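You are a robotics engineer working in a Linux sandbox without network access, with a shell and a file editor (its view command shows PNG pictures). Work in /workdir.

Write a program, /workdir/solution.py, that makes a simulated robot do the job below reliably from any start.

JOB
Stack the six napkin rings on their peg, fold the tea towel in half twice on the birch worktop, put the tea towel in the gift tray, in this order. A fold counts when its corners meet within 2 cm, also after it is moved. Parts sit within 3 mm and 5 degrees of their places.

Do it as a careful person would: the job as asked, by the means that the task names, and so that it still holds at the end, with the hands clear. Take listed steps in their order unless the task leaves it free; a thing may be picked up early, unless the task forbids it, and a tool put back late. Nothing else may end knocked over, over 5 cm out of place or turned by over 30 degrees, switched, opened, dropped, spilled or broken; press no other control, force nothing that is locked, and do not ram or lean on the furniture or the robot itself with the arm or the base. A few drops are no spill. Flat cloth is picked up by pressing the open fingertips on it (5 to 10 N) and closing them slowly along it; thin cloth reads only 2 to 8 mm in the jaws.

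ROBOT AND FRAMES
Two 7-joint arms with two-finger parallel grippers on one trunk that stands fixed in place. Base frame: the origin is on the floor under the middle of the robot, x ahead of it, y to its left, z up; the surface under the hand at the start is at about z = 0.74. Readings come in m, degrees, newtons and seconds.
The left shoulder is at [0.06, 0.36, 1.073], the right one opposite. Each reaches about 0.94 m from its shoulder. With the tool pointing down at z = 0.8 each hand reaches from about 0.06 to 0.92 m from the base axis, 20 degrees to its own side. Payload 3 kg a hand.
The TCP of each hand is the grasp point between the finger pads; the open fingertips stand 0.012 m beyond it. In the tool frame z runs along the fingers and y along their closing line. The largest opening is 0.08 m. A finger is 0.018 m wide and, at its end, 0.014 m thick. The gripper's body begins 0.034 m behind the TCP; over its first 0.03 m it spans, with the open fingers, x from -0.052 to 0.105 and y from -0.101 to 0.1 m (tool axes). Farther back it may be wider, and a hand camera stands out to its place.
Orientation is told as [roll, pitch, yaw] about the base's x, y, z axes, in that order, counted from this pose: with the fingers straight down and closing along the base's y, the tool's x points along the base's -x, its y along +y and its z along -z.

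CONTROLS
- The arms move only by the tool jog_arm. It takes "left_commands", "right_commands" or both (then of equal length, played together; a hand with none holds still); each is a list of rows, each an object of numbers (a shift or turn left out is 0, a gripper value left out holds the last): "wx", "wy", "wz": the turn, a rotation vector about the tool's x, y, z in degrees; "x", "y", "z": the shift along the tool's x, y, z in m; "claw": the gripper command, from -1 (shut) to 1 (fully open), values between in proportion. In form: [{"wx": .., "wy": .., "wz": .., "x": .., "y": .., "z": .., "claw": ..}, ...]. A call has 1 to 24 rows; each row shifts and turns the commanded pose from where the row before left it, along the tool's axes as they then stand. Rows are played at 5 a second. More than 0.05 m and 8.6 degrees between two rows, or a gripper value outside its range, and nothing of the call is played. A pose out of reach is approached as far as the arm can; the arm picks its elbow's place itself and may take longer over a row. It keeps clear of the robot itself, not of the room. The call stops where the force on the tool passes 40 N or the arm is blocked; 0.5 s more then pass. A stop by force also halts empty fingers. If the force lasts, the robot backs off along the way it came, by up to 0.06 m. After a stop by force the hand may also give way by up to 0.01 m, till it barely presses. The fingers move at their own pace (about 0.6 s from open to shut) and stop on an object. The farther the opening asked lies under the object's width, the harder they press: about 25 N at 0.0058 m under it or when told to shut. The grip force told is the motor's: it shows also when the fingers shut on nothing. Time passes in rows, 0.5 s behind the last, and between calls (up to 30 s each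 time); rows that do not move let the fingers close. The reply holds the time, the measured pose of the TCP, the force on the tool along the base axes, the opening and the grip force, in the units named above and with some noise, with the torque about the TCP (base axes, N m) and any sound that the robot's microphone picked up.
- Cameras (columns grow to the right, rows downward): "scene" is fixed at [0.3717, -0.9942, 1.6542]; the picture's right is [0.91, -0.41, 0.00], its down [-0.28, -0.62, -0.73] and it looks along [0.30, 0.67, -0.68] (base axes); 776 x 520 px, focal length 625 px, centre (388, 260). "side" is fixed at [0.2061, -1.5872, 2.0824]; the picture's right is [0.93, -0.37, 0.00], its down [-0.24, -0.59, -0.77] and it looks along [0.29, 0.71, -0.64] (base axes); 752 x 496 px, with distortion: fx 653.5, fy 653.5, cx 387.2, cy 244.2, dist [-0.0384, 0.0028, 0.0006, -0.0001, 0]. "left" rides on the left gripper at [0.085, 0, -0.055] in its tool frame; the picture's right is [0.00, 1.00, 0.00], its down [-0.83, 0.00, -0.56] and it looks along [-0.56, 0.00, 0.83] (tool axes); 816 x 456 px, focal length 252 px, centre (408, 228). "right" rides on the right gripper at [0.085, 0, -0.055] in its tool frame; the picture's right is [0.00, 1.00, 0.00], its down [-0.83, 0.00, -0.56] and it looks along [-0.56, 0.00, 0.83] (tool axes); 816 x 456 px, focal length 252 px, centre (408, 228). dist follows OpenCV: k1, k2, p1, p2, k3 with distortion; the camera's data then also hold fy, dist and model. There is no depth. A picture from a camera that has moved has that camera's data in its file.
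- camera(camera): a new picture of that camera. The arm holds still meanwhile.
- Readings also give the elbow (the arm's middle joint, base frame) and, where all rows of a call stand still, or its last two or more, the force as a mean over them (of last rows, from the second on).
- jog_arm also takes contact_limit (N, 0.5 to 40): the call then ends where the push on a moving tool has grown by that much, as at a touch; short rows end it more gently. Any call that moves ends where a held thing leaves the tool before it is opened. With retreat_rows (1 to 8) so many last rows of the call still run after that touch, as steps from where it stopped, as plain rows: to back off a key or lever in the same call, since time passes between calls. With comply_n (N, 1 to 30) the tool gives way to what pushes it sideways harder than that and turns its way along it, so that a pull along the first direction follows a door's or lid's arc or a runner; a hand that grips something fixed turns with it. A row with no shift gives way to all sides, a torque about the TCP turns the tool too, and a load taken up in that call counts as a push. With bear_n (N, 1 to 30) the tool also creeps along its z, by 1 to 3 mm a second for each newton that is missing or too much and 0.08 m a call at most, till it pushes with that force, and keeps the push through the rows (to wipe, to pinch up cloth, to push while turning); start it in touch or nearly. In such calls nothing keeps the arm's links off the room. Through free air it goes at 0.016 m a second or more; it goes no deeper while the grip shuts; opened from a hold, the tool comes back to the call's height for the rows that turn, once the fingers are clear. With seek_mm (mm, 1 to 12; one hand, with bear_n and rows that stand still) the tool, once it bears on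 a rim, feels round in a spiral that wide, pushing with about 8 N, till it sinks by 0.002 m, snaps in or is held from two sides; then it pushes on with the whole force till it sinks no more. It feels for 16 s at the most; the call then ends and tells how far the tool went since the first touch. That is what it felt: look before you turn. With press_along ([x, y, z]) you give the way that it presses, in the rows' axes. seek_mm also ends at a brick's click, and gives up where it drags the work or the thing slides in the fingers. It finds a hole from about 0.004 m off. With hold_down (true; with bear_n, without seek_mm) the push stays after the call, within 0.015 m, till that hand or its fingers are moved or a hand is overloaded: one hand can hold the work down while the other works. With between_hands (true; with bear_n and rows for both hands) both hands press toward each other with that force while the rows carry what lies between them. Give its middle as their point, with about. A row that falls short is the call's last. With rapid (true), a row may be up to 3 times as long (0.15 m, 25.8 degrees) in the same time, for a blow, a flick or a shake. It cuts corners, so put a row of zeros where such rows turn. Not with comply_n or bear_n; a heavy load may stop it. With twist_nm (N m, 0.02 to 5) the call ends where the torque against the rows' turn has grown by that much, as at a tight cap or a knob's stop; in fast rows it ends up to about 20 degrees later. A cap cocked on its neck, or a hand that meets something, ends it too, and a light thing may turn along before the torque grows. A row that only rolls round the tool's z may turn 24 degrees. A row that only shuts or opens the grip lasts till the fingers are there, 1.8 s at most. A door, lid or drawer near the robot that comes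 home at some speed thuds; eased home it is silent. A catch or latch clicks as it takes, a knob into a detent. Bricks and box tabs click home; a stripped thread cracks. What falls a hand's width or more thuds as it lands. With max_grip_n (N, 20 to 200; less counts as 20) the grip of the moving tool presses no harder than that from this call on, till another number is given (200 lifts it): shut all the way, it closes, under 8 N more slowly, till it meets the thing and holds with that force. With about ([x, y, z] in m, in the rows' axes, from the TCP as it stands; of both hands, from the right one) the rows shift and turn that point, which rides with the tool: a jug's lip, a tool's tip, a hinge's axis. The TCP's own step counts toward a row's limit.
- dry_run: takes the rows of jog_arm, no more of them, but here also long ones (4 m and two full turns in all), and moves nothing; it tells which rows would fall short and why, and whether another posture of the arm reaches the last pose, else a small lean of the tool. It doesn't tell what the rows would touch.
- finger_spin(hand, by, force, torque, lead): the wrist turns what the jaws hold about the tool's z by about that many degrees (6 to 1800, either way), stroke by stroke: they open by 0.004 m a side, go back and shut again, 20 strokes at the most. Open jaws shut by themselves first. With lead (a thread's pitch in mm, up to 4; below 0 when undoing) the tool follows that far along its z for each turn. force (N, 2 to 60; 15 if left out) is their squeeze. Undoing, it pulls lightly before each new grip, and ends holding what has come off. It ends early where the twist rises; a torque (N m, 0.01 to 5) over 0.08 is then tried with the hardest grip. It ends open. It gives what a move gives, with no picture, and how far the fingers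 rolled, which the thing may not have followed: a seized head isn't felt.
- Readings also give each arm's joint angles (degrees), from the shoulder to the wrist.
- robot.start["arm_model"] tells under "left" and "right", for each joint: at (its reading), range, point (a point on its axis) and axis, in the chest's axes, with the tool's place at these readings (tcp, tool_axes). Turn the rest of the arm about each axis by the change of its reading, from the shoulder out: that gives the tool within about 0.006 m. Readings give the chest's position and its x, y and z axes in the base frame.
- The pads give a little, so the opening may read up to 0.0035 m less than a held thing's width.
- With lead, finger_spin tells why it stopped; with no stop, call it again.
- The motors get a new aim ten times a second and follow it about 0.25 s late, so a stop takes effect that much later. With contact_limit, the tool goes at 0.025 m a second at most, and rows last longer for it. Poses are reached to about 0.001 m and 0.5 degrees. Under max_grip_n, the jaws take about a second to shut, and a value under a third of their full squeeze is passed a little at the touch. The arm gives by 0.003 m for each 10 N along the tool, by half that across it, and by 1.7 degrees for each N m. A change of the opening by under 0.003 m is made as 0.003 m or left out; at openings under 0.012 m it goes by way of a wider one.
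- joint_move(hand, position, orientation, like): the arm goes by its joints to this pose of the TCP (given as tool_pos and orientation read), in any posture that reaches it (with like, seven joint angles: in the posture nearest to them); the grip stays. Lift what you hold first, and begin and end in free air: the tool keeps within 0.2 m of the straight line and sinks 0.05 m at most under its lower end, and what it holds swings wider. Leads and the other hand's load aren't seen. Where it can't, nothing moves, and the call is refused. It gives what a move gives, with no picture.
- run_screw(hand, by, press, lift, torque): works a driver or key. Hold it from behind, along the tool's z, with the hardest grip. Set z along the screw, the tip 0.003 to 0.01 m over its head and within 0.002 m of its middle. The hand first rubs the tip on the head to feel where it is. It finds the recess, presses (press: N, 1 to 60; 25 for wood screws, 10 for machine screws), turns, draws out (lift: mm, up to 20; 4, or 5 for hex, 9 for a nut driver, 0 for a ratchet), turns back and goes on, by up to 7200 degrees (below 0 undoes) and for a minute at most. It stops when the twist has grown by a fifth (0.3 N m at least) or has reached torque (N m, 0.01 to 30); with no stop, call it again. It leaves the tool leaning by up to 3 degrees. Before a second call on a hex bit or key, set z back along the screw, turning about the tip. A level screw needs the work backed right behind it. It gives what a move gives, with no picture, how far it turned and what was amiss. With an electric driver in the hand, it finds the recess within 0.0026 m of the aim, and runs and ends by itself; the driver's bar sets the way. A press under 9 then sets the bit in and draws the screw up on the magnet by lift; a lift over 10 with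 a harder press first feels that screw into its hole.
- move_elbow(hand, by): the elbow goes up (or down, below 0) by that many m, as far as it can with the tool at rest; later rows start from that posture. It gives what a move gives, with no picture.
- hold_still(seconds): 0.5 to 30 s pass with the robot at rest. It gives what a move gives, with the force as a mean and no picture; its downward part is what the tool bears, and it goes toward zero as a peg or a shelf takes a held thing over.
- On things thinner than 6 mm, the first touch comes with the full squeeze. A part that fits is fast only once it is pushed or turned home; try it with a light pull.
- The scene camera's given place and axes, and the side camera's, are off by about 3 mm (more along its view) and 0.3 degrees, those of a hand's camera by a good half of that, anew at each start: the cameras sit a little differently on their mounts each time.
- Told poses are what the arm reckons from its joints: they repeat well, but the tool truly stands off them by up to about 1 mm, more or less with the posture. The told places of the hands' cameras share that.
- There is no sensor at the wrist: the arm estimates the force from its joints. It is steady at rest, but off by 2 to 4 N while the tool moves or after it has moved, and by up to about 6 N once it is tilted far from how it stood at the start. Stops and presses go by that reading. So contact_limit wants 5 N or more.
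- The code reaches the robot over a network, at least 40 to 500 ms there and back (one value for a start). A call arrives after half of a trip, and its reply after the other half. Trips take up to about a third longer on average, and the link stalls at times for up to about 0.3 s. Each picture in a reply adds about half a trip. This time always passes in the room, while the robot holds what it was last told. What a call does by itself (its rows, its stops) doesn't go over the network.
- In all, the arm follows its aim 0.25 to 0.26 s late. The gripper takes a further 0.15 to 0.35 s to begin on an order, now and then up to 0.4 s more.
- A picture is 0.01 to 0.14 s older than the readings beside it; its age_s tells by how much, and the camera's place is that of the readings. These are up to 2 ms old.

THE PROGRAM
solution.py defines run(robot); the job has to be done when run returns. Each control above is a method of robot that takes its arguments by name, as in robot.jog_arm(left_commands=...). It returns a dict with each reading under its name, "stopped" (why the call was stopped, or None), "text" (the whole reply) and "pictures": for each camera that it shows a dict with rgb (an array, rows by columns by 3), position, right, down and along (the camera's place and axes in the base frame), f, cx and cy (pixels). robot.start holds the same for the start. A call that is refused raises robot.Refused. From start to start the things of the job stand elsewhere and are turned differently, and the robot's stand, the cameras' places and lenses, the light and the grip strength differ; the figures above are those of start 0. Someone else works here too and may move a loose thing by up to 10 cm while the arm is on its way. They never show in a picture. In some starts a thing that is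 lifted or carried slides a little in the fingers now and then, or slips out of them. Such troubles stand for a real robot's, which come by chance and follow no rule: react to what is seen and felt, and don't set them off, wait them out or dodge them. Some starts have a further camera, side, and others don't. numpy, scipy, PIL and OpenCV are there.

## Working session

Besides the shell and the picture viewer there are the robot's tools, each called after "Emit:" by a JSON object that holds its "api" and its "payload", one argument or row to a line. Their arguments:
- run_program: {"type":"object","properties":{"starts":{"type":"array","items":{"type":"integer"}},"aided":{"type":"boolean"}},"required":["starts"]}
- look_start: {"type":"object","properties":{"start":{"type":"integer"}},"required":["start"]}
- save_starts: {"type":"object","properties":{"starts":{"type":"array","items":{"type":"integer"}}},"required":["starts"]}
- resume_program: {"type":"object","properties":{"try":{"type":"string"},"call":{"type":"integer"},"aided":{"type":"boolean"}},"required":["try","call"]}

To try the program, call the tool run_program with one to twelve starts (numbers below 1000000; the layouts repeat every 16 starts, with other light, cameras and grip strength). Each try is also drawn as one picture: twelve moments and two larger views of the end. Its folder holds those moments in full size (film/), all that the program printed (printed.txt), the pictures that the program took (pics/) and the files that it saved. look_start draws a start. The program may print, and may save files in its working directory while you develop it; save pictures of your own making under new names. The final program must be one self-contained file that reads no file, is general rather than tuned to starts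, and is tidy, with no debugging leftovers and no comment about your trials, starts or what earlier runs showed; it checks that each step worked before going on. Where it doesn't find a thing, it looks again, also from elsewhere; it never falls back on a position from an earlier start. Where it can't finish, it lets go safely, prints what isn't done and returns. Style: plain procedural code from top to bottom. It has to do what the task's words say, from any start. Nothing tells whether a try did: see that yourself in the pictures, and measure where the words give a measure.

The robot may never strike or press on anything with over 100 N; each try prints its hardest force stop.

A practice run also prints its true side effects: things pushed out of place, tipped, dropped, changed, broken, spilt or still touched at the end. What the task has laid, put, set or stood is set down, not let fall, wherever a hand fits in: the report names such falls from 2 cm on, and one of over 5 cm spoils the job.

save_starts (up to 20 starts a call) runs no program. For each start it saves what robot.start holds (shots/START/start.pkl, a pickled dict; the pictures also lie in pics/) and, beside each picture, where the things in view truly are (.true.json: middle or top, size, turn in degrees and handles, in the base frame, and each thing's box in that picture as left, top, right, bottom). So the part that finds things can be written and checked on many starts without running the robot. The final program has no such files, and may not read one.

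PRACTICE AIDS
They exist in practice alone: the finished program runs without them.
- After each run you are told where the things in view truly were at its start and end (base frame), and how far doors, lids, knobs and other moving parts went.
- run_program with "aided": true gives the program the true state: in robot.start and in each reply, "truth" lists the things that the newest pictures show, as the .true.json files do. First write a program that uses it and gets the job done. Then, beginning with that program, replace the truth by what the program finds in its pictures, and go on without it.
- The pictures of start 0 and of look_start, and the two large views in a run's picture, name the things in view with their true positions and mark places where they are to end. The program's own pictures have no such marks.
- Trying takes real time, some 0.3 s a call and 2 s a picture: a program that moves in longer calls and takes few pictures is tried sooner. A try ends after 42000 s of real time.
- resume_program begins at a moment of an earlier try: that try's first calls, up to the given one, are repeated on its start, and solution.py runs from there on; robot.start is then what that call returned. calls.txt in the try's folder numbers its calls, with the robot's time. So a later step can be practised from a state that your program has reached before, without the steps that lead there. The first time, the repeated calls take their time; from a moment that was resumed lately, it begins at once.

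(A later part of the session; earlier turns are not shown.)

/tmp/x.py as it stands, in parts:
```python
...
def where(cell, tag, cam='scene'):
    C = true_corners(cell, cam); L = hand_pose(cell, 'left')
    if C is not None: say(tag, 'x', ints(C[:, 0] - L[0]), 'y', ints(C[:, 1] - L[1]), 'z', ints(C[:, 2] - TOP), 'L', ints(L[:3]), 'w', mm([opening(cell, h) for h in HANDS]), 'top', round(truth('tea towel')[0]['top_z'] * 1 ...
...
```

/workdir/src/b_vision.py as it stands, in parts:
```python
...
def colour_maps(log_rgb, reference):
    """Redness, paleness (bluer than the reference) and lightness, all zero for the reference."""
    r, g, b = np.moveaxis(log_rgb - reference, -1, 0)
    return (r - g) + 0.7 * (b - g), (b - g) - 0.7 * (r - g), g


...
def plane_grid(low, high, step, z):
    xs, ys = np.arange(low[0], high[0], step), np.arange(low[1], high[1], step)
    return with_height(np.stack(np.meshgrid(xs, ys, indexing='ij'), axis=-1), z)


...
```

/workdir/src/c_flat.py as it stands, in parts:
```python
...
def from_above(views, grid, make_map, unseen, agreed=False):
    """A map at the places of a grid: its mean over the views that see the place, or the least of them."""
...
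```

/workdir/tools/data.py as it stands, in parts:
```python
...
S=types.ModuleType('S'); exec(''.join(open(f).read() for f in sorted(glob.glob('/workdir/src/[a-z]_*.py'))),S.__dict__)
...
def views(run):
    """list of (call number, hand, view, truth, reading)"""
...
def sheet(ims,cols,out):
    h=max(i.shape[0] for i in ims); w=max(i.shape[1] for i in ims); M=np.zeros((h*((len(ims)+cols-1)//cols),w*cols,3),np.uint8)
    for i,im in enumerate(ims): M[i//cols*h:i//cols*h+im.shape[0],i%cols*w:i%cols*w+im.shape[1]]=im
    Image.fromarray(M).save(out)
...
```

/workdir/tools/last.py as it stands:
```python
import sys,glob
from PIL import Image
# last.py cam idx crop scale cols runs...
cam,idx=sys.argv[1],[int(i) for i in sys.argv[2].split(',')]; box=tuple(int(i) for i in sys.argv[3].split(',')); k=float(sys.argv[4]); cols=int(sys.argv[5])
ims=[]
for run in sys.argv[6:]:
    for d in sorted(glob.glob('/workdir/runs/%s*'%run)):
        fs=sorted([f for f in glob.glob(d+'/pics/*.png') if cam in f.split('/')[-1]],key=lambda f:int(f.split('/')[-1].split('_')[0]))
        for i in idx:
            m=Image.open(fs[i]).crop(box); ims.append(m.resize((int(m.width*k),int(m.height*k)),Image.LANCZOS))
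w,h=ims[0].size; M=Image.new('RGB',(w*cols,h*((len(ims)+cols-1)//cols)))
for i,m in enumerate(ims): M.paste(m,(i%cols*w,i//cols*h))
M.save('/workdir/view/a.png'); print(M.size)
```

```bash
cd /workdir && cat src/e_rings.py; tail -30 runs/052_start1453/dbg.txt | cut -c1-330
```

```text
# ---------------------------------------------------------------- stacking the rings

TRAVEL_HEIGHT = BOARD_TOP + PEG_HEIGHT + 0.06
RING_OPENING = 0.064
RING_AREA = (0.22, -0.08), (0.82, 0.7)
SURVEY_POSES = [pose((0.38, 0.38, 1.0), lean=(8, 0)), pose((0.53, 0.3, 1.0)),
                pose((0.66, 0.36, 1.0)), pose((0.48, 0.14, 1.0), lean=(8, 0))]


def survey_rings(cell):
    """Find the peg, count the rings on it and find the loose ones; look from more places if some are missing."""
    rise(cell, ['left'], TRAVEL_HEIGHT)
    views = cell['ring views'] = []
    for place in SURVEY_POSES:
        straighten(cell)
        travel(cell, {'left': [place]}, width=0.08)
        views.append(look(cell, 'left'))
        if len(views) < 2:
            continue
        cell['near edge'] = cell['near edge'] or worktop_edge(views, 0)
        cell['peg'] = find_peg(views, *RING_AREA, cell['stacked'])
        if cell['peg'] is None or cell['near edge'] is None:
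            continue
        foot = cell['peg'][0]
        cell['stacked'] = count_stacked(max(views[:2], key=lambda view: np.linalg.norm(view['position'] - foot)), cell['peg'])
        loose = [ring for ring in find_rings(views, *RING_AREA) if np.linalg.norm((ring[0] - foot)[:2]) > 0.04]
        cell['rings'] = loose[:RING_COUNT - cell['stacked']]
        if len(cell['rings']) + cell['stacked'] == RING_COUNT and all(ring[2] > 0.65 for ring in cell['rings']):
            return
    if cell['peg'] is None or cell['near edge'] is None:
        raise GiveUp('the peg on the worktop was not found')
    if not cell['rings']:
        raise GiveUp('%d of the rings were not found' % (RING_COUNT - cell['stacked']))


def box_distance(points, boxes):
    """The distance of each point from the nearest of some boxes, below zero inside one."""
    beyond = np.maximum(boxes[:, None, 0] - points, points - boxes[:, None, 1])
    return (np.linalg.norm(np.maximum(beyond, 0), axis=2) + np.minimum(beyond.max(axis=2), 0)).min(axis=0)


def ring_grasps(cell, ring, like):
    """Poses for gripping a ring with the pads flat on its sides, each with its cost, the roomiest and easiest first."""
    centre, axis = ring[:2]
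    foot, peg_axis = cell['peg']
    spokes = with_height([turn2(angle)[0] for angle in range(0, 360, 15)], 0.0)
    heights = np.arange(0.02, PEG_HEIGHT - 0.01, 0.01)
    shaft = foot + heights[:, None] * peg_axis
    girth = np.where(heights < FOOT_HEIGHT + RING_HEIGHT * cell['stacked'] + 0.01, RING_RADIUS + 0.002, SHAFT_RADIUS)
    rims = [foot + FOOT_RADIUS * spokes + FOOT_HEIGHT * UP]
    rims += [other[0] + RING_RADIUS * spokes @ swing(UP, other[1]).T + 0.009 * other[1]
             for other in cell['rings'] if other is not ring]
    rims = np.concatenate(rims)
    inner, outer = RING_OPENING / 2, RING_OPENING / 2 + 0.018
    boxes = np.concatenate([HAND_BOXES, [[[-0.01, inner, -0.3], [0.01, outer, TIP]],
                                         [[-0.01, -outer, -0.3], [0.01, -inner, TIP]]]])
    corners = np.array([[box[i, 0], box[j, 1], box[1, 2]] for box in boxes for i in (0, 1) for j in (0, 1)])
    ranked = []
    for yaw, pitch in itertools.product(range(-150, 101, 10), range(-45, 46, 5)):
        axes = swing(UP, axis) @ Rotation.from_euler('yz', [pitch, yaw], degrees=True).as_matrix() @ FINGERS_DOWN
        along = axes[:, 2]
        tips = corners[8:] * [0.9, 0.9, 1] @ axes.T
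        shy = max((-0.0065 - (tips @ axis).min()) / -(along @ axis), (TOP + 0.007 - centre[2] - tips[:, 2].min()) / -along[2])
        place = centre - min(shy, 0.011) * along
        hand_up = -along
        wanting = [0.014 - (box_distance((shaft - place) @ axes, boxes) - girth).min(),
                   0.007 - box_distance((rims - place) @ axes, boxes).min(),
                   BOARD_TOP + 0.008 - (place[2] + corners[:8] @ axes[2]).min(),
                   max((place + 0.3 * hand_up)[1] + 0.09, (place[1] + corners @ axes[1]).max() + 0.015) - cell['wall'] + 0.008]
        cost = 2000 * np.maximum(wanting, 0).sum() + 0.12 * abs(pitch) + 0.02 * abs(yaw)
        cost += 0.25 * abs(np.degrees(np.arcsin(axes[2, 1]))) + 0.05 * angle_between(hand_up, UP)
        grasp = pose_of(place, axes)
        if like is not None:
            cost += 0.06 * np.linalg.norm(grasp[3:] - like[3:])
        ranked.append((cost, grasp))
    return sorted(ranked, key=lambda pair: pair[0])


def entry_for(grasp):
    return backed_off(grasp, (TRAVEL_HEIGHT - grasp[2]) / -axes_of(grasp)[2, 2])


def ring_in_hand(ring, grasp):
    """A ring's centre and axis in the axes of a hand that has closed on it."""
    return (ring[0] - grasp[:3]) @ axes_of(grasp) * [1, 0, 1], ring[1] @ axes_of(grasp)


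def choose_grasp(cell, ring, like=None):
    """The best grasp, counting also the room that the arm has on its whole way to the ring and on to the peg."""
    best = np.inf, None
    for cost, grasp in ring_grasps(cell, ring, like):
        if cost >= best[0]:
            break
        threading = [threading_pose(cell, ring_in_hand(ring, grasp), height) for height in (0.18, 0.11)]
        wall_room, joint_room = foresee(cell, [entry_for(grasp), grasp, entry_for(grasp), over_peg(cell), *threading])
        cost += 2000 * max(0.025 - wall_room, 0) + 4 * max(4 - joint_room, 0)
        best = min(best, (cost, grasp), key=lambda pair: pair[0])
    return best[1]


def pick_ring(cell, ring):
    """Look at a ring from close by and lift it; returns its centre and axis in the hand, or None."""
    grasp = choose_grasp(cell, ring)
    path = [entry_for(grasp), backed_off(grasp, 0.065)]
    for _ in range(3):
        if not move(cell, {'left': path}, width=RING_OPENING):
            return None
        view = look(cell, 'left')
        seen = fit_lying_ring([view], ring[0], [ring[1], UP], 0.004)
        if seen[2] < 0.65:
            return None
        if np.linalg.norm(seen[0] - ring[0]) < 0.004:
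            seen = fit_lying_ring([view, view] + cell['ring views'], seen[0], [seen[1], ring[1], UP], 0.002)
        cell['rings'] = [seen if other is ring else other for other in cell['rings']]
        ring, before = seen, grasp
        grasp = choose_grasp(cell, ring, like=before)
        if np.linalg.norm(grasp[:3] - before[:3]) < 0.007 and np.linalg.norm(grasp[3:] - before[3:]) < 13:
            break
        path = [entry_for(before), entry_for(grasp), backed_off(grasp, 0.065)]
    move(cell, {'left': [backed_off(grasp, 0.05), backed_off(grasp, 0.02)]}, step=0.02)
    move(cell, {'left': [grasp]}, step=0.01, contact_limit=8)
    reached = hand_pose(cell, 'left')
    if np.linalg.norm(reached[:3] - grasp[:3]) > 0.007:
        return None
    set_opening(cell, ['left'], 0.0)
    if abs(opening(cell, 'left') - 0.045) > 0.004:
        set_opening(cell, ['left'], RING_OPENING)
        return None
    cell['rings'] = [other for other in cell['rings'] if other is not ring]
    cell['picked at'] = grasp
    move(cell, {'left': [backed_off(grasp, 0.02), entry_for(grasp)]}, step=0.03)
    return ring_in_hand(ring, reached)


def holds_ring(cell):
    return opening(cell, 'left') > 0.035


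def look_in_hand(cell, held):
    """A view, and the ring's centre and axis in the hand as it shows them (None if it does not)."""
    view, now = look(cell, 'left'), hand_pose(cell, 'left')
    axes = axes_of(now)
    centre, axis, quality = fit_held_ring(view, now[:3] + axes @ held[0], axes @ held[1], axes)
    return view, ((centre - now[:3]) @ axes, axis @ axes) if quality > 0.6 else None


def over_peg(cell):
    """The upright pose from which the left camera sees the whole peg past a held ring."""
    return pose(with_height(cell['peg'][0] + [0.015, 0, 0], TRAVEL_HEIGHT + 0.005))


def check_peg(cell, view):
    """Measure the peg anew; returns False if it is no longer where it was."""
    foot, axis, quality = fit_peg([view], *cell['peg'], cell['stacked'], 0.003)
    if quality > 0.7:
        cell['peg'] = foot, axis
        return True
    cell['peg'] = find_peg([view], *RING_AREA, cell['stacked']) or cell['peg']
    return False


def threading_pose(cell, held, height):
    """The pose that holds the ring on the peg's axis with its middle that high above the peg's foot."""
    foot, axis = cell['peg']
    axes = swing(FINGERS_DOWN @ held[1], axis) @ FINGERS_DOWN
    return pose_of(foot + height * axis - axes @ held[0], axes)


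def thread_ring(cell, held):
    """Bring the held ring over the peg, lower it as far as the hand can follow, and let it go there."""
    above = PEG_HEIGHT + RING_HEIGHT / 2 + 0.008
    for attempt in range(6):
        if not holds_ring(cell):
            return
        rise(cell, ['left'], TRAVEL_HEIGHT)
        move(cell, {'left': [over_peg(cell) - pose((0.04 * (attempt % 3 == 2), 0, 0))]}, step=0.035)
        if not holds_ring(cell):
            return
        view, seen = look_in_hand(cell, held)
        held = seen or held
        if not check_peg(cell, view):
            continue
        ready = threading_pose(cell, held, above)
        move(cell, {'left': [threading_pose(cell, held, above + 0.025), ready]}, step=0.02)
        if not holds_ring(cell):
            return
        view, seen = look_in_hand(cell, held)
        held = seen or held
        foot, _, quality = fit_peg([view], *cell['peg'], cell['stacked'], 0.002)
        better = threading_pose(cell, held, above)
        if quality < 0.4 or np.linalg.norm(foot - cell['peg'][0]) > 0.005 or np.linalg.norm(better[:3] - ready[:3]) > 0.006:
            continue
        slant = -axes_of(better)[:, 2] @ cell['peg'][1]
        palm_stop = PEG_HEIGHT - SHAFT_RADIUS - (PALM + held[0][2] - SHAFT_RADIUS - 0.004) / slant
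        seat = FOOT_HEIGHT + RING_HEIGHT * (cell['stacked'] + 0.5) + 0.001
        lowest = threading_pose(cell, held, max(palm_stop, seat))
        move(cell, {'left': [better, lowest]}, step=0.008, contact_limit=6)
        now = hand_pose(cell, 'left')
        threaded = (now[:3] + axes_of(now) @ held[0] - cell['peg'][0]) @ cell['peg'][1] < PEG_HEIGHT - 0.01
        if threaded:
            set_opening(cell, ['left'], RING_OPENING)
        move(cell, {'left': [threading_pose(cell, held, above + 0.02)]}, step=0.025)
        if threaded:
            return
    put_ring_back(cell)


def put_ring_back(cell):
    grasp = cell['picked at']
    rise(cell, ['left'], TRAVEL_HEIGHT)
    travel(cell, {'left': [entry_for(grasp), backed_off(grasp, 0.03)]}, step=0.03)
    move(cell, {'left': [grasp]}, step=0.01, contact_limit=6)
    set_opening(cell, ['left'], RING_OPENING)


def stack_rings(cell):
    for _ in range(RING_COUNT + 10):
        if not cell['rings']:
            survey_rings(cell)
        if cell['stacked'] == RING_COUNT:
            return
        straighten(cell)
        ring = min(cell['rings'], key=lambda one: np.linalg.norm(one[0] - cell['peg'][0]))
        held = pick_ring(cell, ring)
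        if held is None:
            cell['rings'] = []
            continue
        thread_ring(cell, held)
        rise(cell, ['left'], TRAVEL_HEIGHT - 0.03)
        travel(cell, {'left': [over_peg(cell) - pose((0.06, 0, 0))]}, width=0.08)
        view = look(cell, 'left')
        cell['stacked'] += 1
        if not check_peg(cell, view) or count_stacked(view, cell['peg']) != cell['stacked']:
            cell['rings'] = []
        elif cell['stacked'] == RING_COUNT:
            return
        cell['stacked'] = min(cell['stacked'], RING_COUNT)
    raise GiveUp('the rings could not all be stacked')


[114 t=162] count 5
[114 t=162] grasp [0.427 0.399 0.76 ] tilt 7 q0.95 err [1.2, 1.6, 2.1] true tilt 0 -> [ 0.428  0.399  0.766 50.     4.215  5.615] [ 0.091 16.913]
[116 t=165] grasp [0.426 0.398 0.759] tilt 4 q0.90 err [-0.8, 2.1, 1.2] true tilt 0 -> [ 0.426  0.399  0.765 50.    -0.729  4.154] [ 0.1   11.821]
[118 t=168] STOP jog_arm {'contact_limit': 8} stopped in row 2 (left hand): the force on the tool changed by as much as was asked; the commanded pose now lies on the row's line, as far along as the tool got [0.4265, 0.3988, 0.7765] [-0.3, 0.9, 2.3] [0.4811, -0.3507, 1.08] [0.2, 0.4, 0.0]
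[118 t=168] SHORT {'left': [-0.0, -0.0, -0.012, 0.318, 0.331, -0.157]} {'step': 0.01, 'contact_limit': 8} [-3.4, 15.1, 2.1, 158.1, 32.3, 7.1, 16.2]
[118 t=168] picked None w 0.0637 elbow [0.2221, 0.367, 1.3568]
[123 t=174] count 5
[123 t=174] survey 2 views; edges 0.405 0.595 stacked 5 peg [0.6715 0.357  0.7484] tilt 0.9 err [1.4, 1.2, -0.1] true tilt 0 mount [[-1.1, -0.6, 3.6], [-1.1, -0.7, 3.5]]
[123 t=174]      [0.459 0.349 0.76 ] tilt 12 q0.96 err [0.3, 1.5, 2.4] true tilt 0
[123 t=174] grasp [0.459 0.349 0.76 ] tilt 12 q0.96 err [0.3, 1.5, 2.4] true tilt 0 -> [ 0.46   0.35   0.766 60.     5.831 10.902] [ 0.107 24.226]
[125 t=180] grasp [0.459 0.348 0.76 ] tilt 4 q0.89 err [-0.1, 0.8, 1.7] true tilt 0 -> [ 0.459  0.348  0.765 60.     1.596  4.164] [ 0.113 19.131]
[129 t=187] picked ([0.3, 0.0, 5.3], array([ 0.,  0., -1.])) w 0.0442 elbow [0.0718, 0.375, 1.3989]
[131 t=190] in hand ([-0.3, 0.4, 7.4], array([ 0.09, -0.01, -1.  ]), '[0.688 0.357 0.945] tilt 5 q0.00 err [1.6, 0.2, -0.8] true tilt 5')
[131 t=190] peg True [0.6705 0.3566 0.7497] tilt 0.1 err [1.5, 0.7, 1.2] true tilt 0 q0.98
[133 t=191] in hand ([-0.5, 0.5, 7.7], array([ 0.08, -0.01, -1.  ]), '[0.67  0.357 0.906] tilt 1 q0.00 err [1.4, 0.6, -1.3] true tilt 1')
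[133 t=191]    low peg [0.67   0.3565 0.7504] tilt 0.1 err [1.2, 0.5, 1.9] true tilt 0 q0.81
[138 t=197] peg True [0.6698 0.3566 0.7495] tilt 0.5 err [0.5, 1.1, 1.0] true tilt 0 q0.87
[138 t=197] count 6
[146 t=208] tray [535, -429] 6.5 [([0.535, -0.429, 0.744], -84.0)]
[149 t=213] see [336, 460] [633, -7] yaw -13.7 miss 3 [[415, -190], [743, -272], [849, 178], [527, 255]] true [[849, 176, 741], [527, 255, 741], [414, -191, 741], [741, -272, 741]] top 0.746 d [332, 337, 461, 460, 569, 569]
[149 t=213] worktop board [550, 355] peg [0.6719 0.3574 0.7486] tilt 1.2 err [1.5, 0.8, 0.1] true tilt 0
[152 t=216] see [336, 460] [634, -7] yaw -13.7 miss 2 [[415, -190], [743, -271], [850, 178], [527, 255]] true [[849, 176, 741], [527, 255, 741], [414, -191, 741], [741, -272, 741]] top 0.746 d [332, 337, 461, 460, 569, 569]
[155 t=219] bare 0.000
[163 t=231] joint_move [3.9, 3.9, 2.5, 124.9, -0.2, 51.1, 6.3] [0.1631, 0.3491, 1.3832]
[166 t=234] see [336, 460] [595, -9] yaw -0.6 miss 2 [[423, -237], [761, -241], [766, 221], [428, 223]] true [[765, 219, 741], [428, 223, 741], [422, -237, 741], [759, -242, 741]] top 0.743 d [337, 337, 461, 460, 571, 571]
[169 t=238] bare 0.000
[174 t=247] pinch1 across [-210, -213, 210, 210] along [33, -305, -307, 30] z [1, 1, 1, 1] w [2.3, 2.1]
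[180 t=266] SHORT {'left': [0.0, -0.022, 0.033, 0.0, 0.0, 0.0], 'right': [0.0, -0.019, 0.033, 0.0, 0.0, 0.0]} {'step': 0.012} [30.3, 83.9, 10.2, 26.1, -11.0, 70.1, 35.2]
[181 t=267] SHORT {'left': [0.003, -0.018, 0.024, -0.0, -0.0, 0.1], 'right': [0.0, -0.01, 0.017, 0.0, 0.0, 0.0]} {'step': 0.012} [31.1, 81.5, 7.9, 29.1, -8.6, 69.5, 35.3]
[183 t=271] end, real time 997.5349652767181
```

```bash
cd /workdir && for d in runs/*_start*; do s=${d##*_start}; s=${s%%_*}; e=$(grep -m1 -oE "edges [0-9.]+ [0-9.]+" $d/dbg.txt 2>/dev/null); [ -n "$e" ] && echo "$((s%16)) $e"; done | sort -n | awk '{printf "%s %.3f %.3f\n",$1,$3,$4}' | uniq -c; ls runs/052_start1453 runs/052_start1453/pics | head -40; cat src/b_vision.py | sed -n 1,80p
```

```text
      3 0 0.350 0.590
      3 1 0.250 0.540
      2 2 0.250 0.540
      2 3 0.350 0.590
      1 4 0.300 0.635
      1 4 0.300 0.640
      1 5 0.250 0.580
      1 5 0.250 0.590
      2 6 0.250 0.690
      3 7 0.300 0.540
      1 8 0.250 0.685
      1 8 0.250 0.690
      1 9 0.350 0.585
      1 9 0.350 0.590
      1 10 0.250 0.690
      1 11 0.345 0.540
      2 11 0.350 0.540
      1 12 0.300 0.690
      1 13 0.350 0.590
      1 13 0.405 0.595
      3 14 0.350 0.540
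      3 15 0.300 0.540
runs/052_start1453:
calls.txt
dbg.txt
film
film.png
log.pkl
pics
printed.txt
solution.py

runs/052_start1453/pics:
000_left.json
000_left.png
000_right.json
000_right.png
000_scene.json
000_scene.png
000_side.json
000_side.png
003_left.json
003_left.png
004_right.json
004_right.png
006_left.json
006_left.png
007_right.json
007_right.png
011_right.json
011_right.png
013_left.json
013_left.png
014_right.json
014_right.png
017_left.json
017_left.png
024_right.json
024_right.png
038_left.json
038_left.png
039_right.json
# ---------------------------------------------------------------- pictures

def colour_maps(log_rgb, reference):
    """Redness, paleness (bluer than the reference) and lightness, all zero for the reference."""
    r, g, b = np.moveaxis(log_rgb - reference, -1, 0)
    return (r - g) + 0.7 * (b - g), (b - g) - 0.7 * (r - g), g


def make_view(picture):
    """A hand camera's picture with colour maps that are balanced on the birch of the worktop."""
    view = dict(picture)
    log_rgb = np.log(cv2.GaussianBlur(picture['rgb'].astype(np.float32), (0, 0), 0.8) + 8.0)
    palm = np.median(log_rgb[-8:, 200:-200].reshape(-1, 3), axis=0)
    coarse = log_rgb[:PALM_ROW:4, ::4].reshape(-1, 3)
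    red, pale, light = colour_maps(coarse, palm)
    birch = (np.abs(red + 0.07) < 0.1) & (pale < -0.16) & (light > -0.3)
    reference = np.median(coarse[birch], axis=0) if birch.sum() > 100 else palm + [0.25, 0.16, -0.06]
    view['red'], view['pale'], view['light'] = colour_maps(log_rgb, reference.astype(np.float32))
    return view


def mount_error(picture):
    """How far a hand camera sits off its told place, in its own axes, from where it sees the open pads."""
    grey = cv2.GaussianBlur(picture['rgb'].astype(np.float32).max(axis=2), (0, 0), 0.7)
    middle = np.array([picture['cx'], picture['cy']])
    pads = []
    for side in (-1, 1):
        u, v = np.round(middle + picture['f'] * PAD_SEEN[:2] * [side, 1] / PAD_SEEN[2]).astype(int)
        window = grey[v - 55:v + 55, u - 50:u + 50]
        black = np.median(window[45:65, 42:58])
        finger = np.median(grey[v + 25:v + 35, u + side * 38 - 4:u + side * 38 + 4])
        dark = cv2.morphologyEx((window < black + 0.4 * (finger - black)).astype(np.uint8), cv2.MORPH_OPEN,
                                cv2.getStructuringElement(cv2.MORPH_ELLIPSE, (11, 11)))
        labels = ndimage.label(dark)[0]
        blob = ndimage.binary_fill_holes(labels == labels[55, 50])
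        if not (dark[55, 50] and 1700 < blob.sum() < 3000):
            return None
        pads.append(np.array(ndimage.center_of_mass(blob))[::-1] + [u - 49.5, v - 54.5] - middle)
    scale = 2 * PAD_SEEN[0] / (pads[1][0] - pads[0][0])
    return PAD_SEEN * [0, 1, 1] - scale * np.array([*(pads[0] + pads[1]) / 2, picture['f']])


def project(view, points):
    """Pixel places of points; those behind the camera land far outside the picture."""
    rays = np.asarray(points, float) - view['position']
    depth = np.maximum(rays @ view['along'], 1e-4)
    x, y = rays @ view['right'] / depth, rays @ view['down'] / depth
    if 'dist' in view:
        k1, k2, p1, p2, k3 = view['dist']
        r2 = np.minimum(x * x + y * y, 4.0)
        radial = 1 + r2 * (k1 + r2 * (k2 + r2 * k3))
        x, y = (x * radial + 2 * p1 * x * y + p2 * (r2 + 2 * x * x),
                y * radial + 2 * p2 * x * y + p1 * (r2 + 2 * y * y))
    return np.stack([view['cx'] + view['f'] * x, view['cy'] + view.get('fy', view['f']) * y], axis=-1) - 0.5


def sample(image, pixels):
    return ndimage.map_coordinates(image, [pixels[..., 1], pixels[..., 0]], order=1, mode='nearest')


def in_sight(view, pixels):
    """Which pixels lie in the picture and are not hidden by the camera's own hand."""
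    u, v = pixels[..., 0], pixels[..., 1]
    aside = np.abs(u - view['cx'])
    pad = 2600 * view['opening'] / 2
    finger = (v > 288) & (aside > pad - 18 + 0.4 * np.maximum(v - 365, 0)) & (aside < pad + 48 + 1.1 * (v - 288))
    return (u > 2) & (u < view['rgb'].shape[1] - 3) & (v > 2) & (v < PALM_ROW) & ~finger


def plane_grid(low, high, step, z):
    xs, ys = np.arange(low[0], high[0], step), np.arange(low[1], high[1], step)
    return with_height(np.stack(np.meshgrid(xs, ys, indexing='ij'), axis=-1), z)


def top_view(view, grid, *names):
    """The named maps at the places of a grid, and which places the camera sees."""
    pixels = project(view, grid)
    return [sample(view[name], pixels) for name in names] + [in_sight(view, pixels)]
```

```bash
cd /workdir && grep -n "survey\|\] see\|worktop" runs/052_start1453/dbg.txt | head -8 | cut -c1-200; ls runs/052_start1453/pics | grep png | sed -n 5,24p | tr '\n' ' '; cat tools/data.py
```

```text
3:[12 t=16] see [336, 460] [651, 77] yaw -13.2 miss 1 [[434, -109], [763, -185], [868, 263], [504, 313]] true [[867, 263, 741], [539, 338, 750], [433, -109, 741], [761, -186, 741]] top 0.751 d [337, 3
4:[12 t=16] worktop board [545, 360] peg [0.6716 0.3565 0.7489] tilt 0.6 err [1.8, 2.2, 0.4] true tilt 0
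10:[32 t=46] see [336, 460] [633, -7] yaw -13.6 miss 2 [[415, -190], [743, -271], [850, 178], [496, 240]] true [[849, 176, 741], [528, 255, 741], [414, -191, 741], [741, -272, 741]] top 0.746 d [331, 
12:[37 t=53] survey 2 views; edges 0.405 0.595 stacked 0 peg [0.6713 0.3564 0.7496] tilt 0.6 err [1.0, 1.0, 1.1] true tilt 0 mount [[-1.1, -0.4, 3.8], [-1.1, -0.6, 3.9]]
71:[123 t=174] survey 2 views; edges 0.405 0.595 stacked 5 peg [0.6715 0.357  0.7484] tilt 0.9 err [1.4, 1.2, -0.1] true tilt 0 mount [[-1.1, -0.6, 3.6], [-1.1, -0.7, 3.5]]
83:[149 t=213] see [336, 460] [633, -7] yaw -13.7 miss 3 [[415, -190], [743, -272], [849, 178], [527, 255]] true [[849, 176, 741], [527, 255, 741], [414, -191, 741], [741, -272, 741]] top 0.746 d [332
84:[149 t=213] worktop board [550, 355] peg [0.6719 0.3574 0.7486] tilt 1.2 err [1.5, 0.8, 0.1] true tilt 0
85:[152 t=216] see [336, 460] [634, -7] yaw -13.7 miss 2 [[415, -190], [743, -271], [850, 178], [527, 255]] true [[849, 176, 741], [527, 255, 741], [414, -191, 741], [741, -272, 741]] top 0.746 d [332
003_left.png 004_right.png 006_left.png 007_right.png 011_right.png 013_left.png 014_right.png 017_left.png 024_right.png 038_left.png 039_right.png 043_left.png 045_left.png 048_left.png 055_left.png 057_left.png 063_left.png 066_left.png 068_left.png 076_left.png import sys,pickle,glob,json; sys.path.insert(0,'tools'); sys.path.insert(0,'.')
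import numpy as np, cv2, v as V
from PIL import Image
import importlib.util,types
S=types.ModuleType('S'); exec(''.join(open(f).read() for f in sorted(glob.glob('/workdir/src/[a-z]_*.py'))),S.__dict__)
np.set_printoptions(suppress=True,precision=4,linewidth=200)
def views(run):
    """list of (call number, hand, view, truth, reading)"""
    L=pickle.load(open(f'runs/{run}/log.pkl','rb')); files=[f for f in sorted(glob.glob(f'runs/{run}/pics/*.png'),key=lambda f:int(f.split('/')[-1].split('_')[0])) if not f.split('/')[-1].startswith('000')]
    cams=[l for l in L if l[1]=='camera']; files=files[len(files)-len(cams):]
    out=[]; last=None; mount={'left':[],'right':[]}; k=0
    for n,name,kw,r in L:
        if 'left_tool_pos' in r: last=r
        if name=='camera':
            f=files[k]; k+=1; h=kw['camera']
            if h not in mount: continue
            p=V.load(f); p['file']=f
            class R:
                def camera(self,camera): return {'pictures':{camera:p}}
            out.append((n,h,S.look({'robot':R(),'now':last,'mount':mount},h),r.get('truth'),last))
    return out
def sheet(ims,cols,out):
    h=max(i.shape[0] for i in ims); w=max(i.shape[1] for i in ims); M=np.zeros((h*((len(ims)+cols-1)//cols),w*cols,3),np.uint8)
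    for i,im in enumerate(ims): M[i//cols*h:i//cols*h+im.shape[0],i%cols*w:i%cols*w+im.shape[1]]=im
    Image.fromarray(M).save(out)
def draw(view,c,a,circ,size=380,span=.07,txt=''):
    o,d=S.outline(view,c,a,circ); px=S.project(view,c+o); m=px.mean(0); k=size/(span*view['f']/((c-view['position'])@view['along']))
    M=np.array([[k,0,size/2-k*m[0]],[0,k,size/2-k*m[1]]])
    im=cv2.warpAffine(view['rgb'],M,(size,size),flags=cv2.INTER_CUBIC)
    for u in px: cv2.circle(im,tuple(int(round(x)) for x in M@[*u,1]),1,(0,255,0),-1)
    cv2.putText(im,txt,(4,14),0,.45,(0,0,255),1)
    return im
```

```bash
cd /workdir && cat > /tmp/e.py <<'EOF'
exec(open('tools/data.py').read())
from scipy import ndimage
vs=views('052_start1453')
sel=[v for v in vs if 33<=v[0]<=37]
print([(v[0],v[1]) for v in sel])
V2=[v[2] for v in sel]
grid=S.plane_grid((0.1,0.0),(0.8,0.95),0.005,S.TOP)
birch=S.from_above(V2,grid,S.birch_map,np.nan)
known,b=~np.isnan(birch),np.nan_to_num(birch)
step=(np.roll(b,-2,0)-np.roll(b,2,0))*np.roll(known,-2,0)*np.roll(known,2,0)
prof=ndimage.uniform_filter1d(step.sum(1),4)[4:-4]
print([(round(.1+.005*(4+i),3),round(p)) for i,p in enumerate(prof) if p>8])
im=np.stack([b*255,b*255,np.where(known,b*255,200)],-1).astype(np.uint8)[::-1,::-1]
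sheet([V2[0]['rgb'],V2[1]['rgb'],cv2.resize(im,None,fx=3,fy=3,interpolation=0)],2,'view/a.png')
EOF
python3 /tmp/e.py
```

```text
[(35, 'left'), (37, 'left')]
[(0.395, 17), (0.4, 27), (0.405, 38), (0.41, 36), (0.415, 26), (0.42, 15), (0.725, 10), (0.73, 8)]
```

View /workdir/view/a.png

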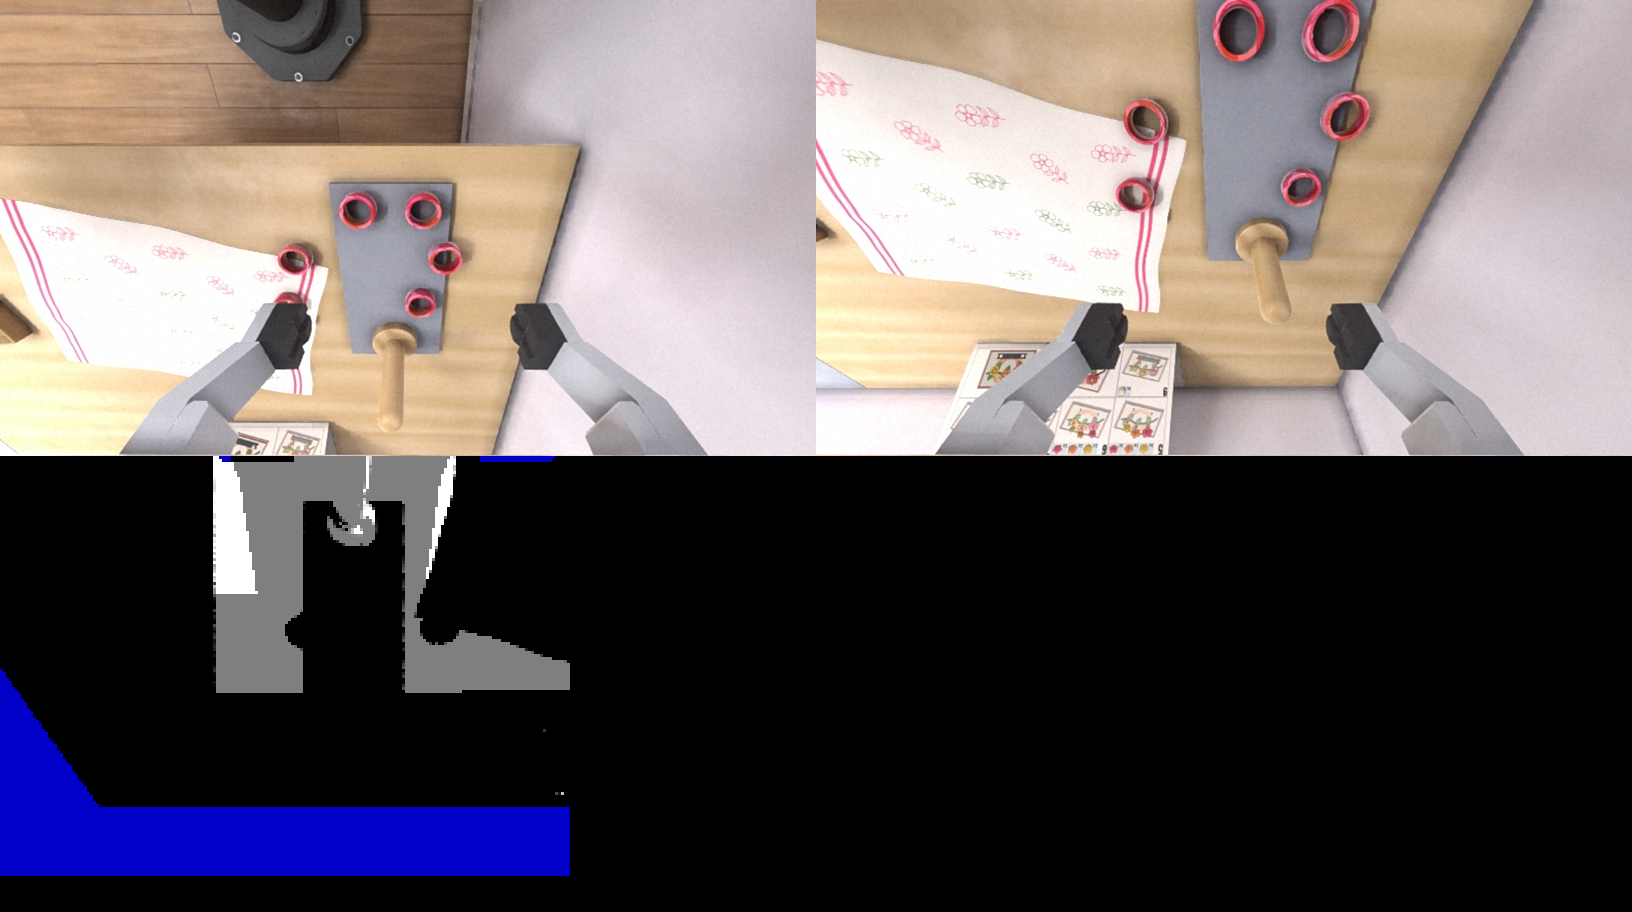

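```bash
cd /workdir && cat > /tmp/e.py <<'EOF'
exec(open('tools/data.py').read())
vs=views('052_start1453')
sel=[v for v in vs if 33<=v[0]<=37]
for v in sel:
    w=v[2]
    log_rgb=np.log(cv2.GaussianBlur(w['rgb'].astype(np.float32),(0,0),.8)+8)
    palm=np.median(log_rgb[-8:,200:-200].reshape(-1,3),axis=0)
    coarse=log_rgb[:425:4,::4].reshape(-1,3)
    red,pale,light=S.colour_maps(coarse,palm)
    birch=(np.abs(red+.07)<.1)&(pale<-.16)&(light>-.3)
    print('palm',np.exp(palm)-8,birch.sum(),np.exp(np.median(coarse[birch],0))-8)
    for name,(u,vv) in dict(birch=(250,180),birch2=(500,250),floor=(100,80),wall=(700,100),towel=(150,290)).items():
        p=log_rgb[vv-3:vv+3,u-3:u+3].mean((0,1)); print(name,(np.exp(p)-8).round(),np.round(S.colour_maps(p,palm),2),[round(float(w[k][vv,u]),2) for k in('red','pale','light')])
EOF
python3 /tmp/e.py
```

```text
palm [222.6457 193.3161 162.7571] 48 [197.6194 159.9427 117.5733]
birch [226. 196. 165.] [-0.   -0.    0.01] [0.06, 0.27, -0.15]
birch2 [231. 199. 161.] [-0.02 -0.04  0.03] [0.05, 0.24, -0.13]
floor [207. 166. 130.] [ 0.03 -0.12 -0.15] [0.09, 0.17, -0.3]
wall [218. 207. 214.] [0.05 0.26 0.07] [0.11, 0.54, -0.09]
towel [254. 254. 254.] [-0.02  0.26  0.26] [0.04, 0.54, 0.11]
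palm [210.5248 196.5591 195.4968] 6717 [201.6798 171.801  136.7244]
birch [248. 222. 222.] [ 0.05 -0.02  0.12] [0.08, 0.26, 0.29]
birch2 [167. 141. 109.] [-0.06 -0.3  -0.32] [-0.01, -0.04, -0.15]
floor [230. 220. 214.] [-0.04 -0.01  0.11] [0.02, 0.27, 0.24]
wall [184. 173. 177.] [ 0.01  0.03 -0.12] [0.06, 0.31, 0.01]
towel [242. 206. 166.] [-0.06 -0.27  0.05] [0.0, -0.0, 0.18]
```

```bash
cd /workdir && cat > /tmp/e.py <<'EOF'
exec(open('tools/data.py').read())
import os
out={}
for run in sorted(glob.glob('runs/052_*')):
    run=run.split('/')[1]
    rows={'left':[],'right':[]}
    for n,h,w,t,last in views(run):
        log_rgb=np.log(cv2.GaussianBlur(w['rgb'].astype(np.float32),(0,0),.8)+8)
        palm=np.median(log_rgb[-8:,200:-200].reshape(-1,3),axis=0)
        pad=2600*w['opening']/2
        v,u=np.mgrid[385:420,0:816]; aside=np.abs(u-w['cx'])
        m=np.abs(aside-(pad+30+.75*(v-340)))<12
        fing=np.median(log_rgb[385:420][m],axis=0)
        coarse=log_rgb[:425:4,::4].reshape(-1,3)
        red,pale,light=S.colour_maps(coarse,palm)
        birch=(np.abs(red+.07)<.1)&(pale<-.16)&(light>-.3)
        ref=np.median(coarse[birch],0) if birch.sum()>100 else np.full(3,np.nan)
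        rows[h].append([n,w['opening'],birch.sum(),*S.colour_maps(palm,0),*S.colour_maps(fing,0),*S.colour_maps(ref,0)])
    for h in rows:
        A=np.array(rows[h]); out[run,h]=A
        f=lambda X:' '.join('%.2f±%.2f'%(np.nanmedian(x),np.nanstd(x)) for x in X.T)
        print(run[-4:],h[0],len(A),'palm',f(A[:,3:6]),'| fing',f(A[:,6:9]),'| birch',f(A[:,9:12]),'| b-f',f(A[:,9:12]-A[:,6:9]))
pickle.dump(out,open('/tmp/col.pkl','wb'))
EOF
time python3 /tmp/e.py
```

```text
1440 l 42 palm 0.03±0.01 0.01±0.02 5.10±0.09 | fing 0.02±0.01 0.04±0.02 4.98±0.09 | birch -0.03±0.01 -0.31±0.01 5.14±0.09 | b-f -0.05±0.01 -0.34±0.03 0.19±0.09
1440 r 27 palm 0.01±0.01 0.04±0.03 5.08±0.14 | fing 0.00±0.01 0.06±0.03 4.98±0.11 | birch -0.04±0.01 -0.27±0.02 5.20±0.12 | b-f -0.05±0.02 -0.33±0.04 0.24±0.04
1441 l 43 palm 0.07±0.01 -0.06±0.02 5.04±0.11 | fing 0.07±0.01 -0.02±0.03 4.91±0.14 | birch 0.02±0.01 -0.37±0.02 5.06±0.10 | b-f -0.05±0.01 -0.35±0.03 0.18±0.15
1441 r 27 palm 0.08±0.01 -0.11±0.03 5.16±0.13 | fing 0.09±0.01 -0.08±0.02 4.94±0.05 | birch 0.03±0.00 -0.42±0.02 5.19±0.05 | b-f -0.06±0.01 -0.35±0.03 0.25±0.04
1443 l 42 palm 0.06±0.01 0.00±0.03 4.95±0.08 | fing 0.04±0.01 0.05±0.02 4.89±0.08 | birch -0.01±0.01 -0.29±0.01 5.08±0.09 | b-f -0.05±0.01 -0.34±0.02 0.20±0.08
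1443 r 27 palm 0.03±0.01 -0.01±0.03 5.01±0.13 | fing 0.03±0.01 0.01±0.02 4.89±0.07 | birch -0.02±0.01 -0.33±0.02 5.16±0.07 | b-f -0.05±0.01 -0.34±0.03 0.26±0.04
1444 l 54 palm 0.07±0.01 0.04±0.03 4.85±0.12 | fing 0.06±0.01 0.07±0.03 4.78±0.06 | birch 0.01±0.01 -0.28±0.01 4.99±0.09 | b-f -0.06±0.01 -0.34±0.03 0.23±0.08
1444 r 30 palm 0.09±0.01 0.01±0.04 5.02±0.15 | fing 0.08±0.01 -0.01±0.03 4.91±0.08 | birch 0.03±0.00 -0.33±0.02 5.11±0.07 | b-f -0.06±0.01 -0.32±0.04 0.20±0.04
1445 l 47 palm 0.08±0.01 -0.09±0.02 5.04±0.09 | fing 0.08±0.01 -0.07±0.02 4.91±0.08 | birch 0.02±0.01 -0.41±0.01 5.06±0.09 | b-f -0.06±0.01 -0.34±0.02 0.18±0.09
1445 r 30 palm 0.06±0.01 -0.08±0.03 5.04±0.14 | fing 0.06±0.01 -0.09±0.03 4.92±0.07 | birch 0.01±0.00 -0.41±0.02 5.19±0.09 | b-f -0.05±0.01 -0.32±0.04 0.28±0.07
1446 l 42 palm 0.06±0.01 -0.04±0.02 5.19±0.08 | fing 0.07±0.01 -0.01±0.02 5.02±0.11 | birch 0.02±0.01 -0.35±0.01 5.13±0.06 | b-f -0.04±0.01 -0.34±0.03 0.16±0.11
1446 r 27 palm 0.06±0.01 -0.05±0.02 5.07±0.12 | fing 0.06±0.01 -0.03±0.02 4.94±0.08 | birch 0.01±0.00 -0.36±0.02 5.13±0.06 | b-f -0.04±0.01 -0.34±0.03 0.17±0.06
1447 l 43 palm 0.09±0.01 0.00±0.02 5.03±0.08 | fing 0.08±0.01 0.02±0.03 4.92±0.09 | birch 0.03±0.01 -0.32±0.02 5.08±0.10 | b-f -0.06±0.01 -0.33±0.03 0.17±0.10
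1447 r 30 palm 0.07±0.01 -0.01±0.03 5.00±0.14 | fing 0.08±0.01 -0.02±0.03 4.82±0.07 | birch 0.02±0.01 -0.34±0.02 5.13±0.08 | b-f -0.06±0.01 -0.33±0.04 0.31±0.06
1448 l 43 palm 0.05±0.04 -0.02±0.10 5.08±0.13 | fing 0.03±0.01 0.02±0.03 4.88±0.09 | birch -0.03±0.01 -0.34±0.01 5.10±0.09 | b-f -0.05±0.01 -0.36±0.02 0.24±0.09
1448 r 27 palm 0.02±0.01 -0.04±0.03 4.97±0.12 | fing 0.02±0.01 -0.01±0.03 4.94±0.08 | birch -0.03±0.00 -0.34±0.02 5.21±0.08 | b-f -0.05±0.01 -0.33±0.03 0.27±0.06
1451 l 47 palm 0.06±0.01 -0.11±0.03 5.02±0.09 | fing 0.05±0.01 -0.07±0.03 4.93±0.07 | birch -0.00±0.01 -0.43±0.01 5.11±0.10 | b-f -0.05±0.01 -0.35±0.03 0.17±0.08
1451 r 27 palm 0.05±0.01 -0.11±0.03 5.03±0.14 | fing 0.05±0.01 -0.12±0.03 4.90±0.08 | birch -0.00±0.01 -0.44±0.03 5.15±0.08 | b-f -0.06±0.02 -0.32±0.03 0.25±0.05
1453 l 42 palm 0.06±0.02 -0.04±0.08 5.28±0.13 | fing 0.05±0.01 0.02±0.02 5.11±0.08 | birch -0.00±0.01 -0.34±0.02 5.21±0.06 | b-f -0.05±0.01 -0.35±0.02 0.13±0.09
1453 r 14 palm 0.05±0.01 -0.03±0.02 5.03±0.11 | fing 0.05±0.01 -0.01±0.02 4.89±0.06 | birch -0.01±0.00 -0.34±0.02 5.15±0.05 | b-f -0.06±0.01 -0.36±0.03 0.25±0.04
1454 l 45 palm 0.03±0.01 -0.05±0.02 5.07±0.09 | fing 0.03±0.01 -0.03±0.02 4.92±0.09 | birch -0.02±0.01 -0.38±0.02 4.99±0.10 | b-f -0.06±0.01 -0.33±0.03 0.08±0.09
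1454 r 27 palm 0.04±0.01 -0.05±0.03 5.05±0.15 | fing 0.04±0.01 -0.05±0.03 4.84±0.07 | birch -0.02±0.01 -0.39±0.02 5.13±0.07 | b-f -0.06±0.02 -0.35±0.04 0.28±0.06
1455 l 47 palm 0.06±0.01 -0.04±0.02 5.10±0.09 | fing 0.06±0.01 -0.01±0.03 4.97±0.07 | birch 0.01±0.01 -0.36±0.02 5.08±0.08 | b-f -0.05±0.01 -0.35±0.03 0.12±0.10
1455 r 27 palm 0.04±0.01 -0.01±0.03 5.13±0.12 | fing 0.04±0.01 -0.01±0.03 4.95±0.07 | birch -0.01±0.01 -0.35±0.02 5.17±0.06 | b-f -0.05±0.01 -0.33±0.04 0.24±0.05
real	0m49.396s
user	0m47.133s
sys	0m1.607s
```

```bash
cd /workdir && grep -h -E "REL (in|smoothed|end)|IN (in|smoothed)" runs/052_start144[1578]/dbg.txt runs/052_start1455/dbg.txt | sed -E 's/^\[[0-9]+ t=[0-9]+\] +//; s/,//g; s/ tray.*//' ; grep -n "make_view" -r src tools exp | head; python3 tools/last.py right -1 200,20,620,330 1.0 4 052
```

```text
REL in long [-5 -5 4 6] side [8 -4 -6 2] max 17 top 57
IN in y [38 27 24 33] z [5 10 8 6]
REL smoothed long [-4 -7 4 6] side [5 0 -5 0] max 14 top 45
IN smoothed y [88 83 78 83] z [5 10 8 6]
REL end long [-4 -7 4 6] side [5 0 -5 0] max 14 top 42
REL in long [-4 -4 4 5] side [11 -11 -5 4] max 23 top 49
IN in y [59 37 42 51] z [5 10 8 7]
REL smoothed long [-4 -4 4 5] side [9 -8 -6 4] max 18 top 40
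IN smoothed y [94 77 78 88] z [5 10 8 7]
REL end long [-4 -4 4 5] side [9 -7 -6 3] max 17 top 33
REL in long [-8 0 4 4] side [15 -13 -3 2] max 29 top 56
IN in y [65 37 48 53] z [5 10 8 7]
REL smoothed long [-7 -2 4 5] side [12 -6 -5 -1] max 20 top 42
IN smoothed y [96 77 79 83] z [5 10 8 7]
REL end long [-7 -2 3 5] side [11 -6 -5 -1] max 19 top 43
REL in long [-6 -3 5 5] side [11 -5 -6 0] max 21 top 49
IN in y [54 38 37 43] z [5 10 8 7]
REL smoothed long [-7 -2 5 4] side [10 -3 -6 0] max 20 top 30
IN smoothed y [120 107 104 110] z [5 9 8 7]
REL end long [-7 -2 5 4] side [10 -3 -6 0] max 20 top 30
REL in long [-7 -3 6 4] side [9 -8 -5 3] max 19 top 49
IN in y [61 44 47 55] z [5 10 8 7]
REL smoothed long [-8 -1 5 4] side [9 -7 -5 3] max 19 top 35
IN smoothed y [118 102 104 112] z [5 10 8 7]
REL end long [-8 -1 5 4] side [9 -7 -5 3] max 19 top 32
src/d_motion.py:130:    view = make_view(picture)
src/b_vision.py:9:def make_view(picture):
tools/top.py:4:    p=V.load(f); v=S.make_view(p); v['opening']=.08
tools/t4.py:30:        q=dict(p); q['position']=p['position']+k*(d[0]*p['right']+d[1]*p['down']+d[2]*p['along']); view=make_view(q)
tools/t2.py:5:    p=V.load(f'runs/002_start0/pics/{f}_left.png'); p['opening']=op; view=make_view(p)
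tools/t_ring.py:19:    t0=time.time(); view=make_view(p); R=find_rings(view,(.25,.05),(.8,.65)); t1=time.time()
(1680, 930)
```

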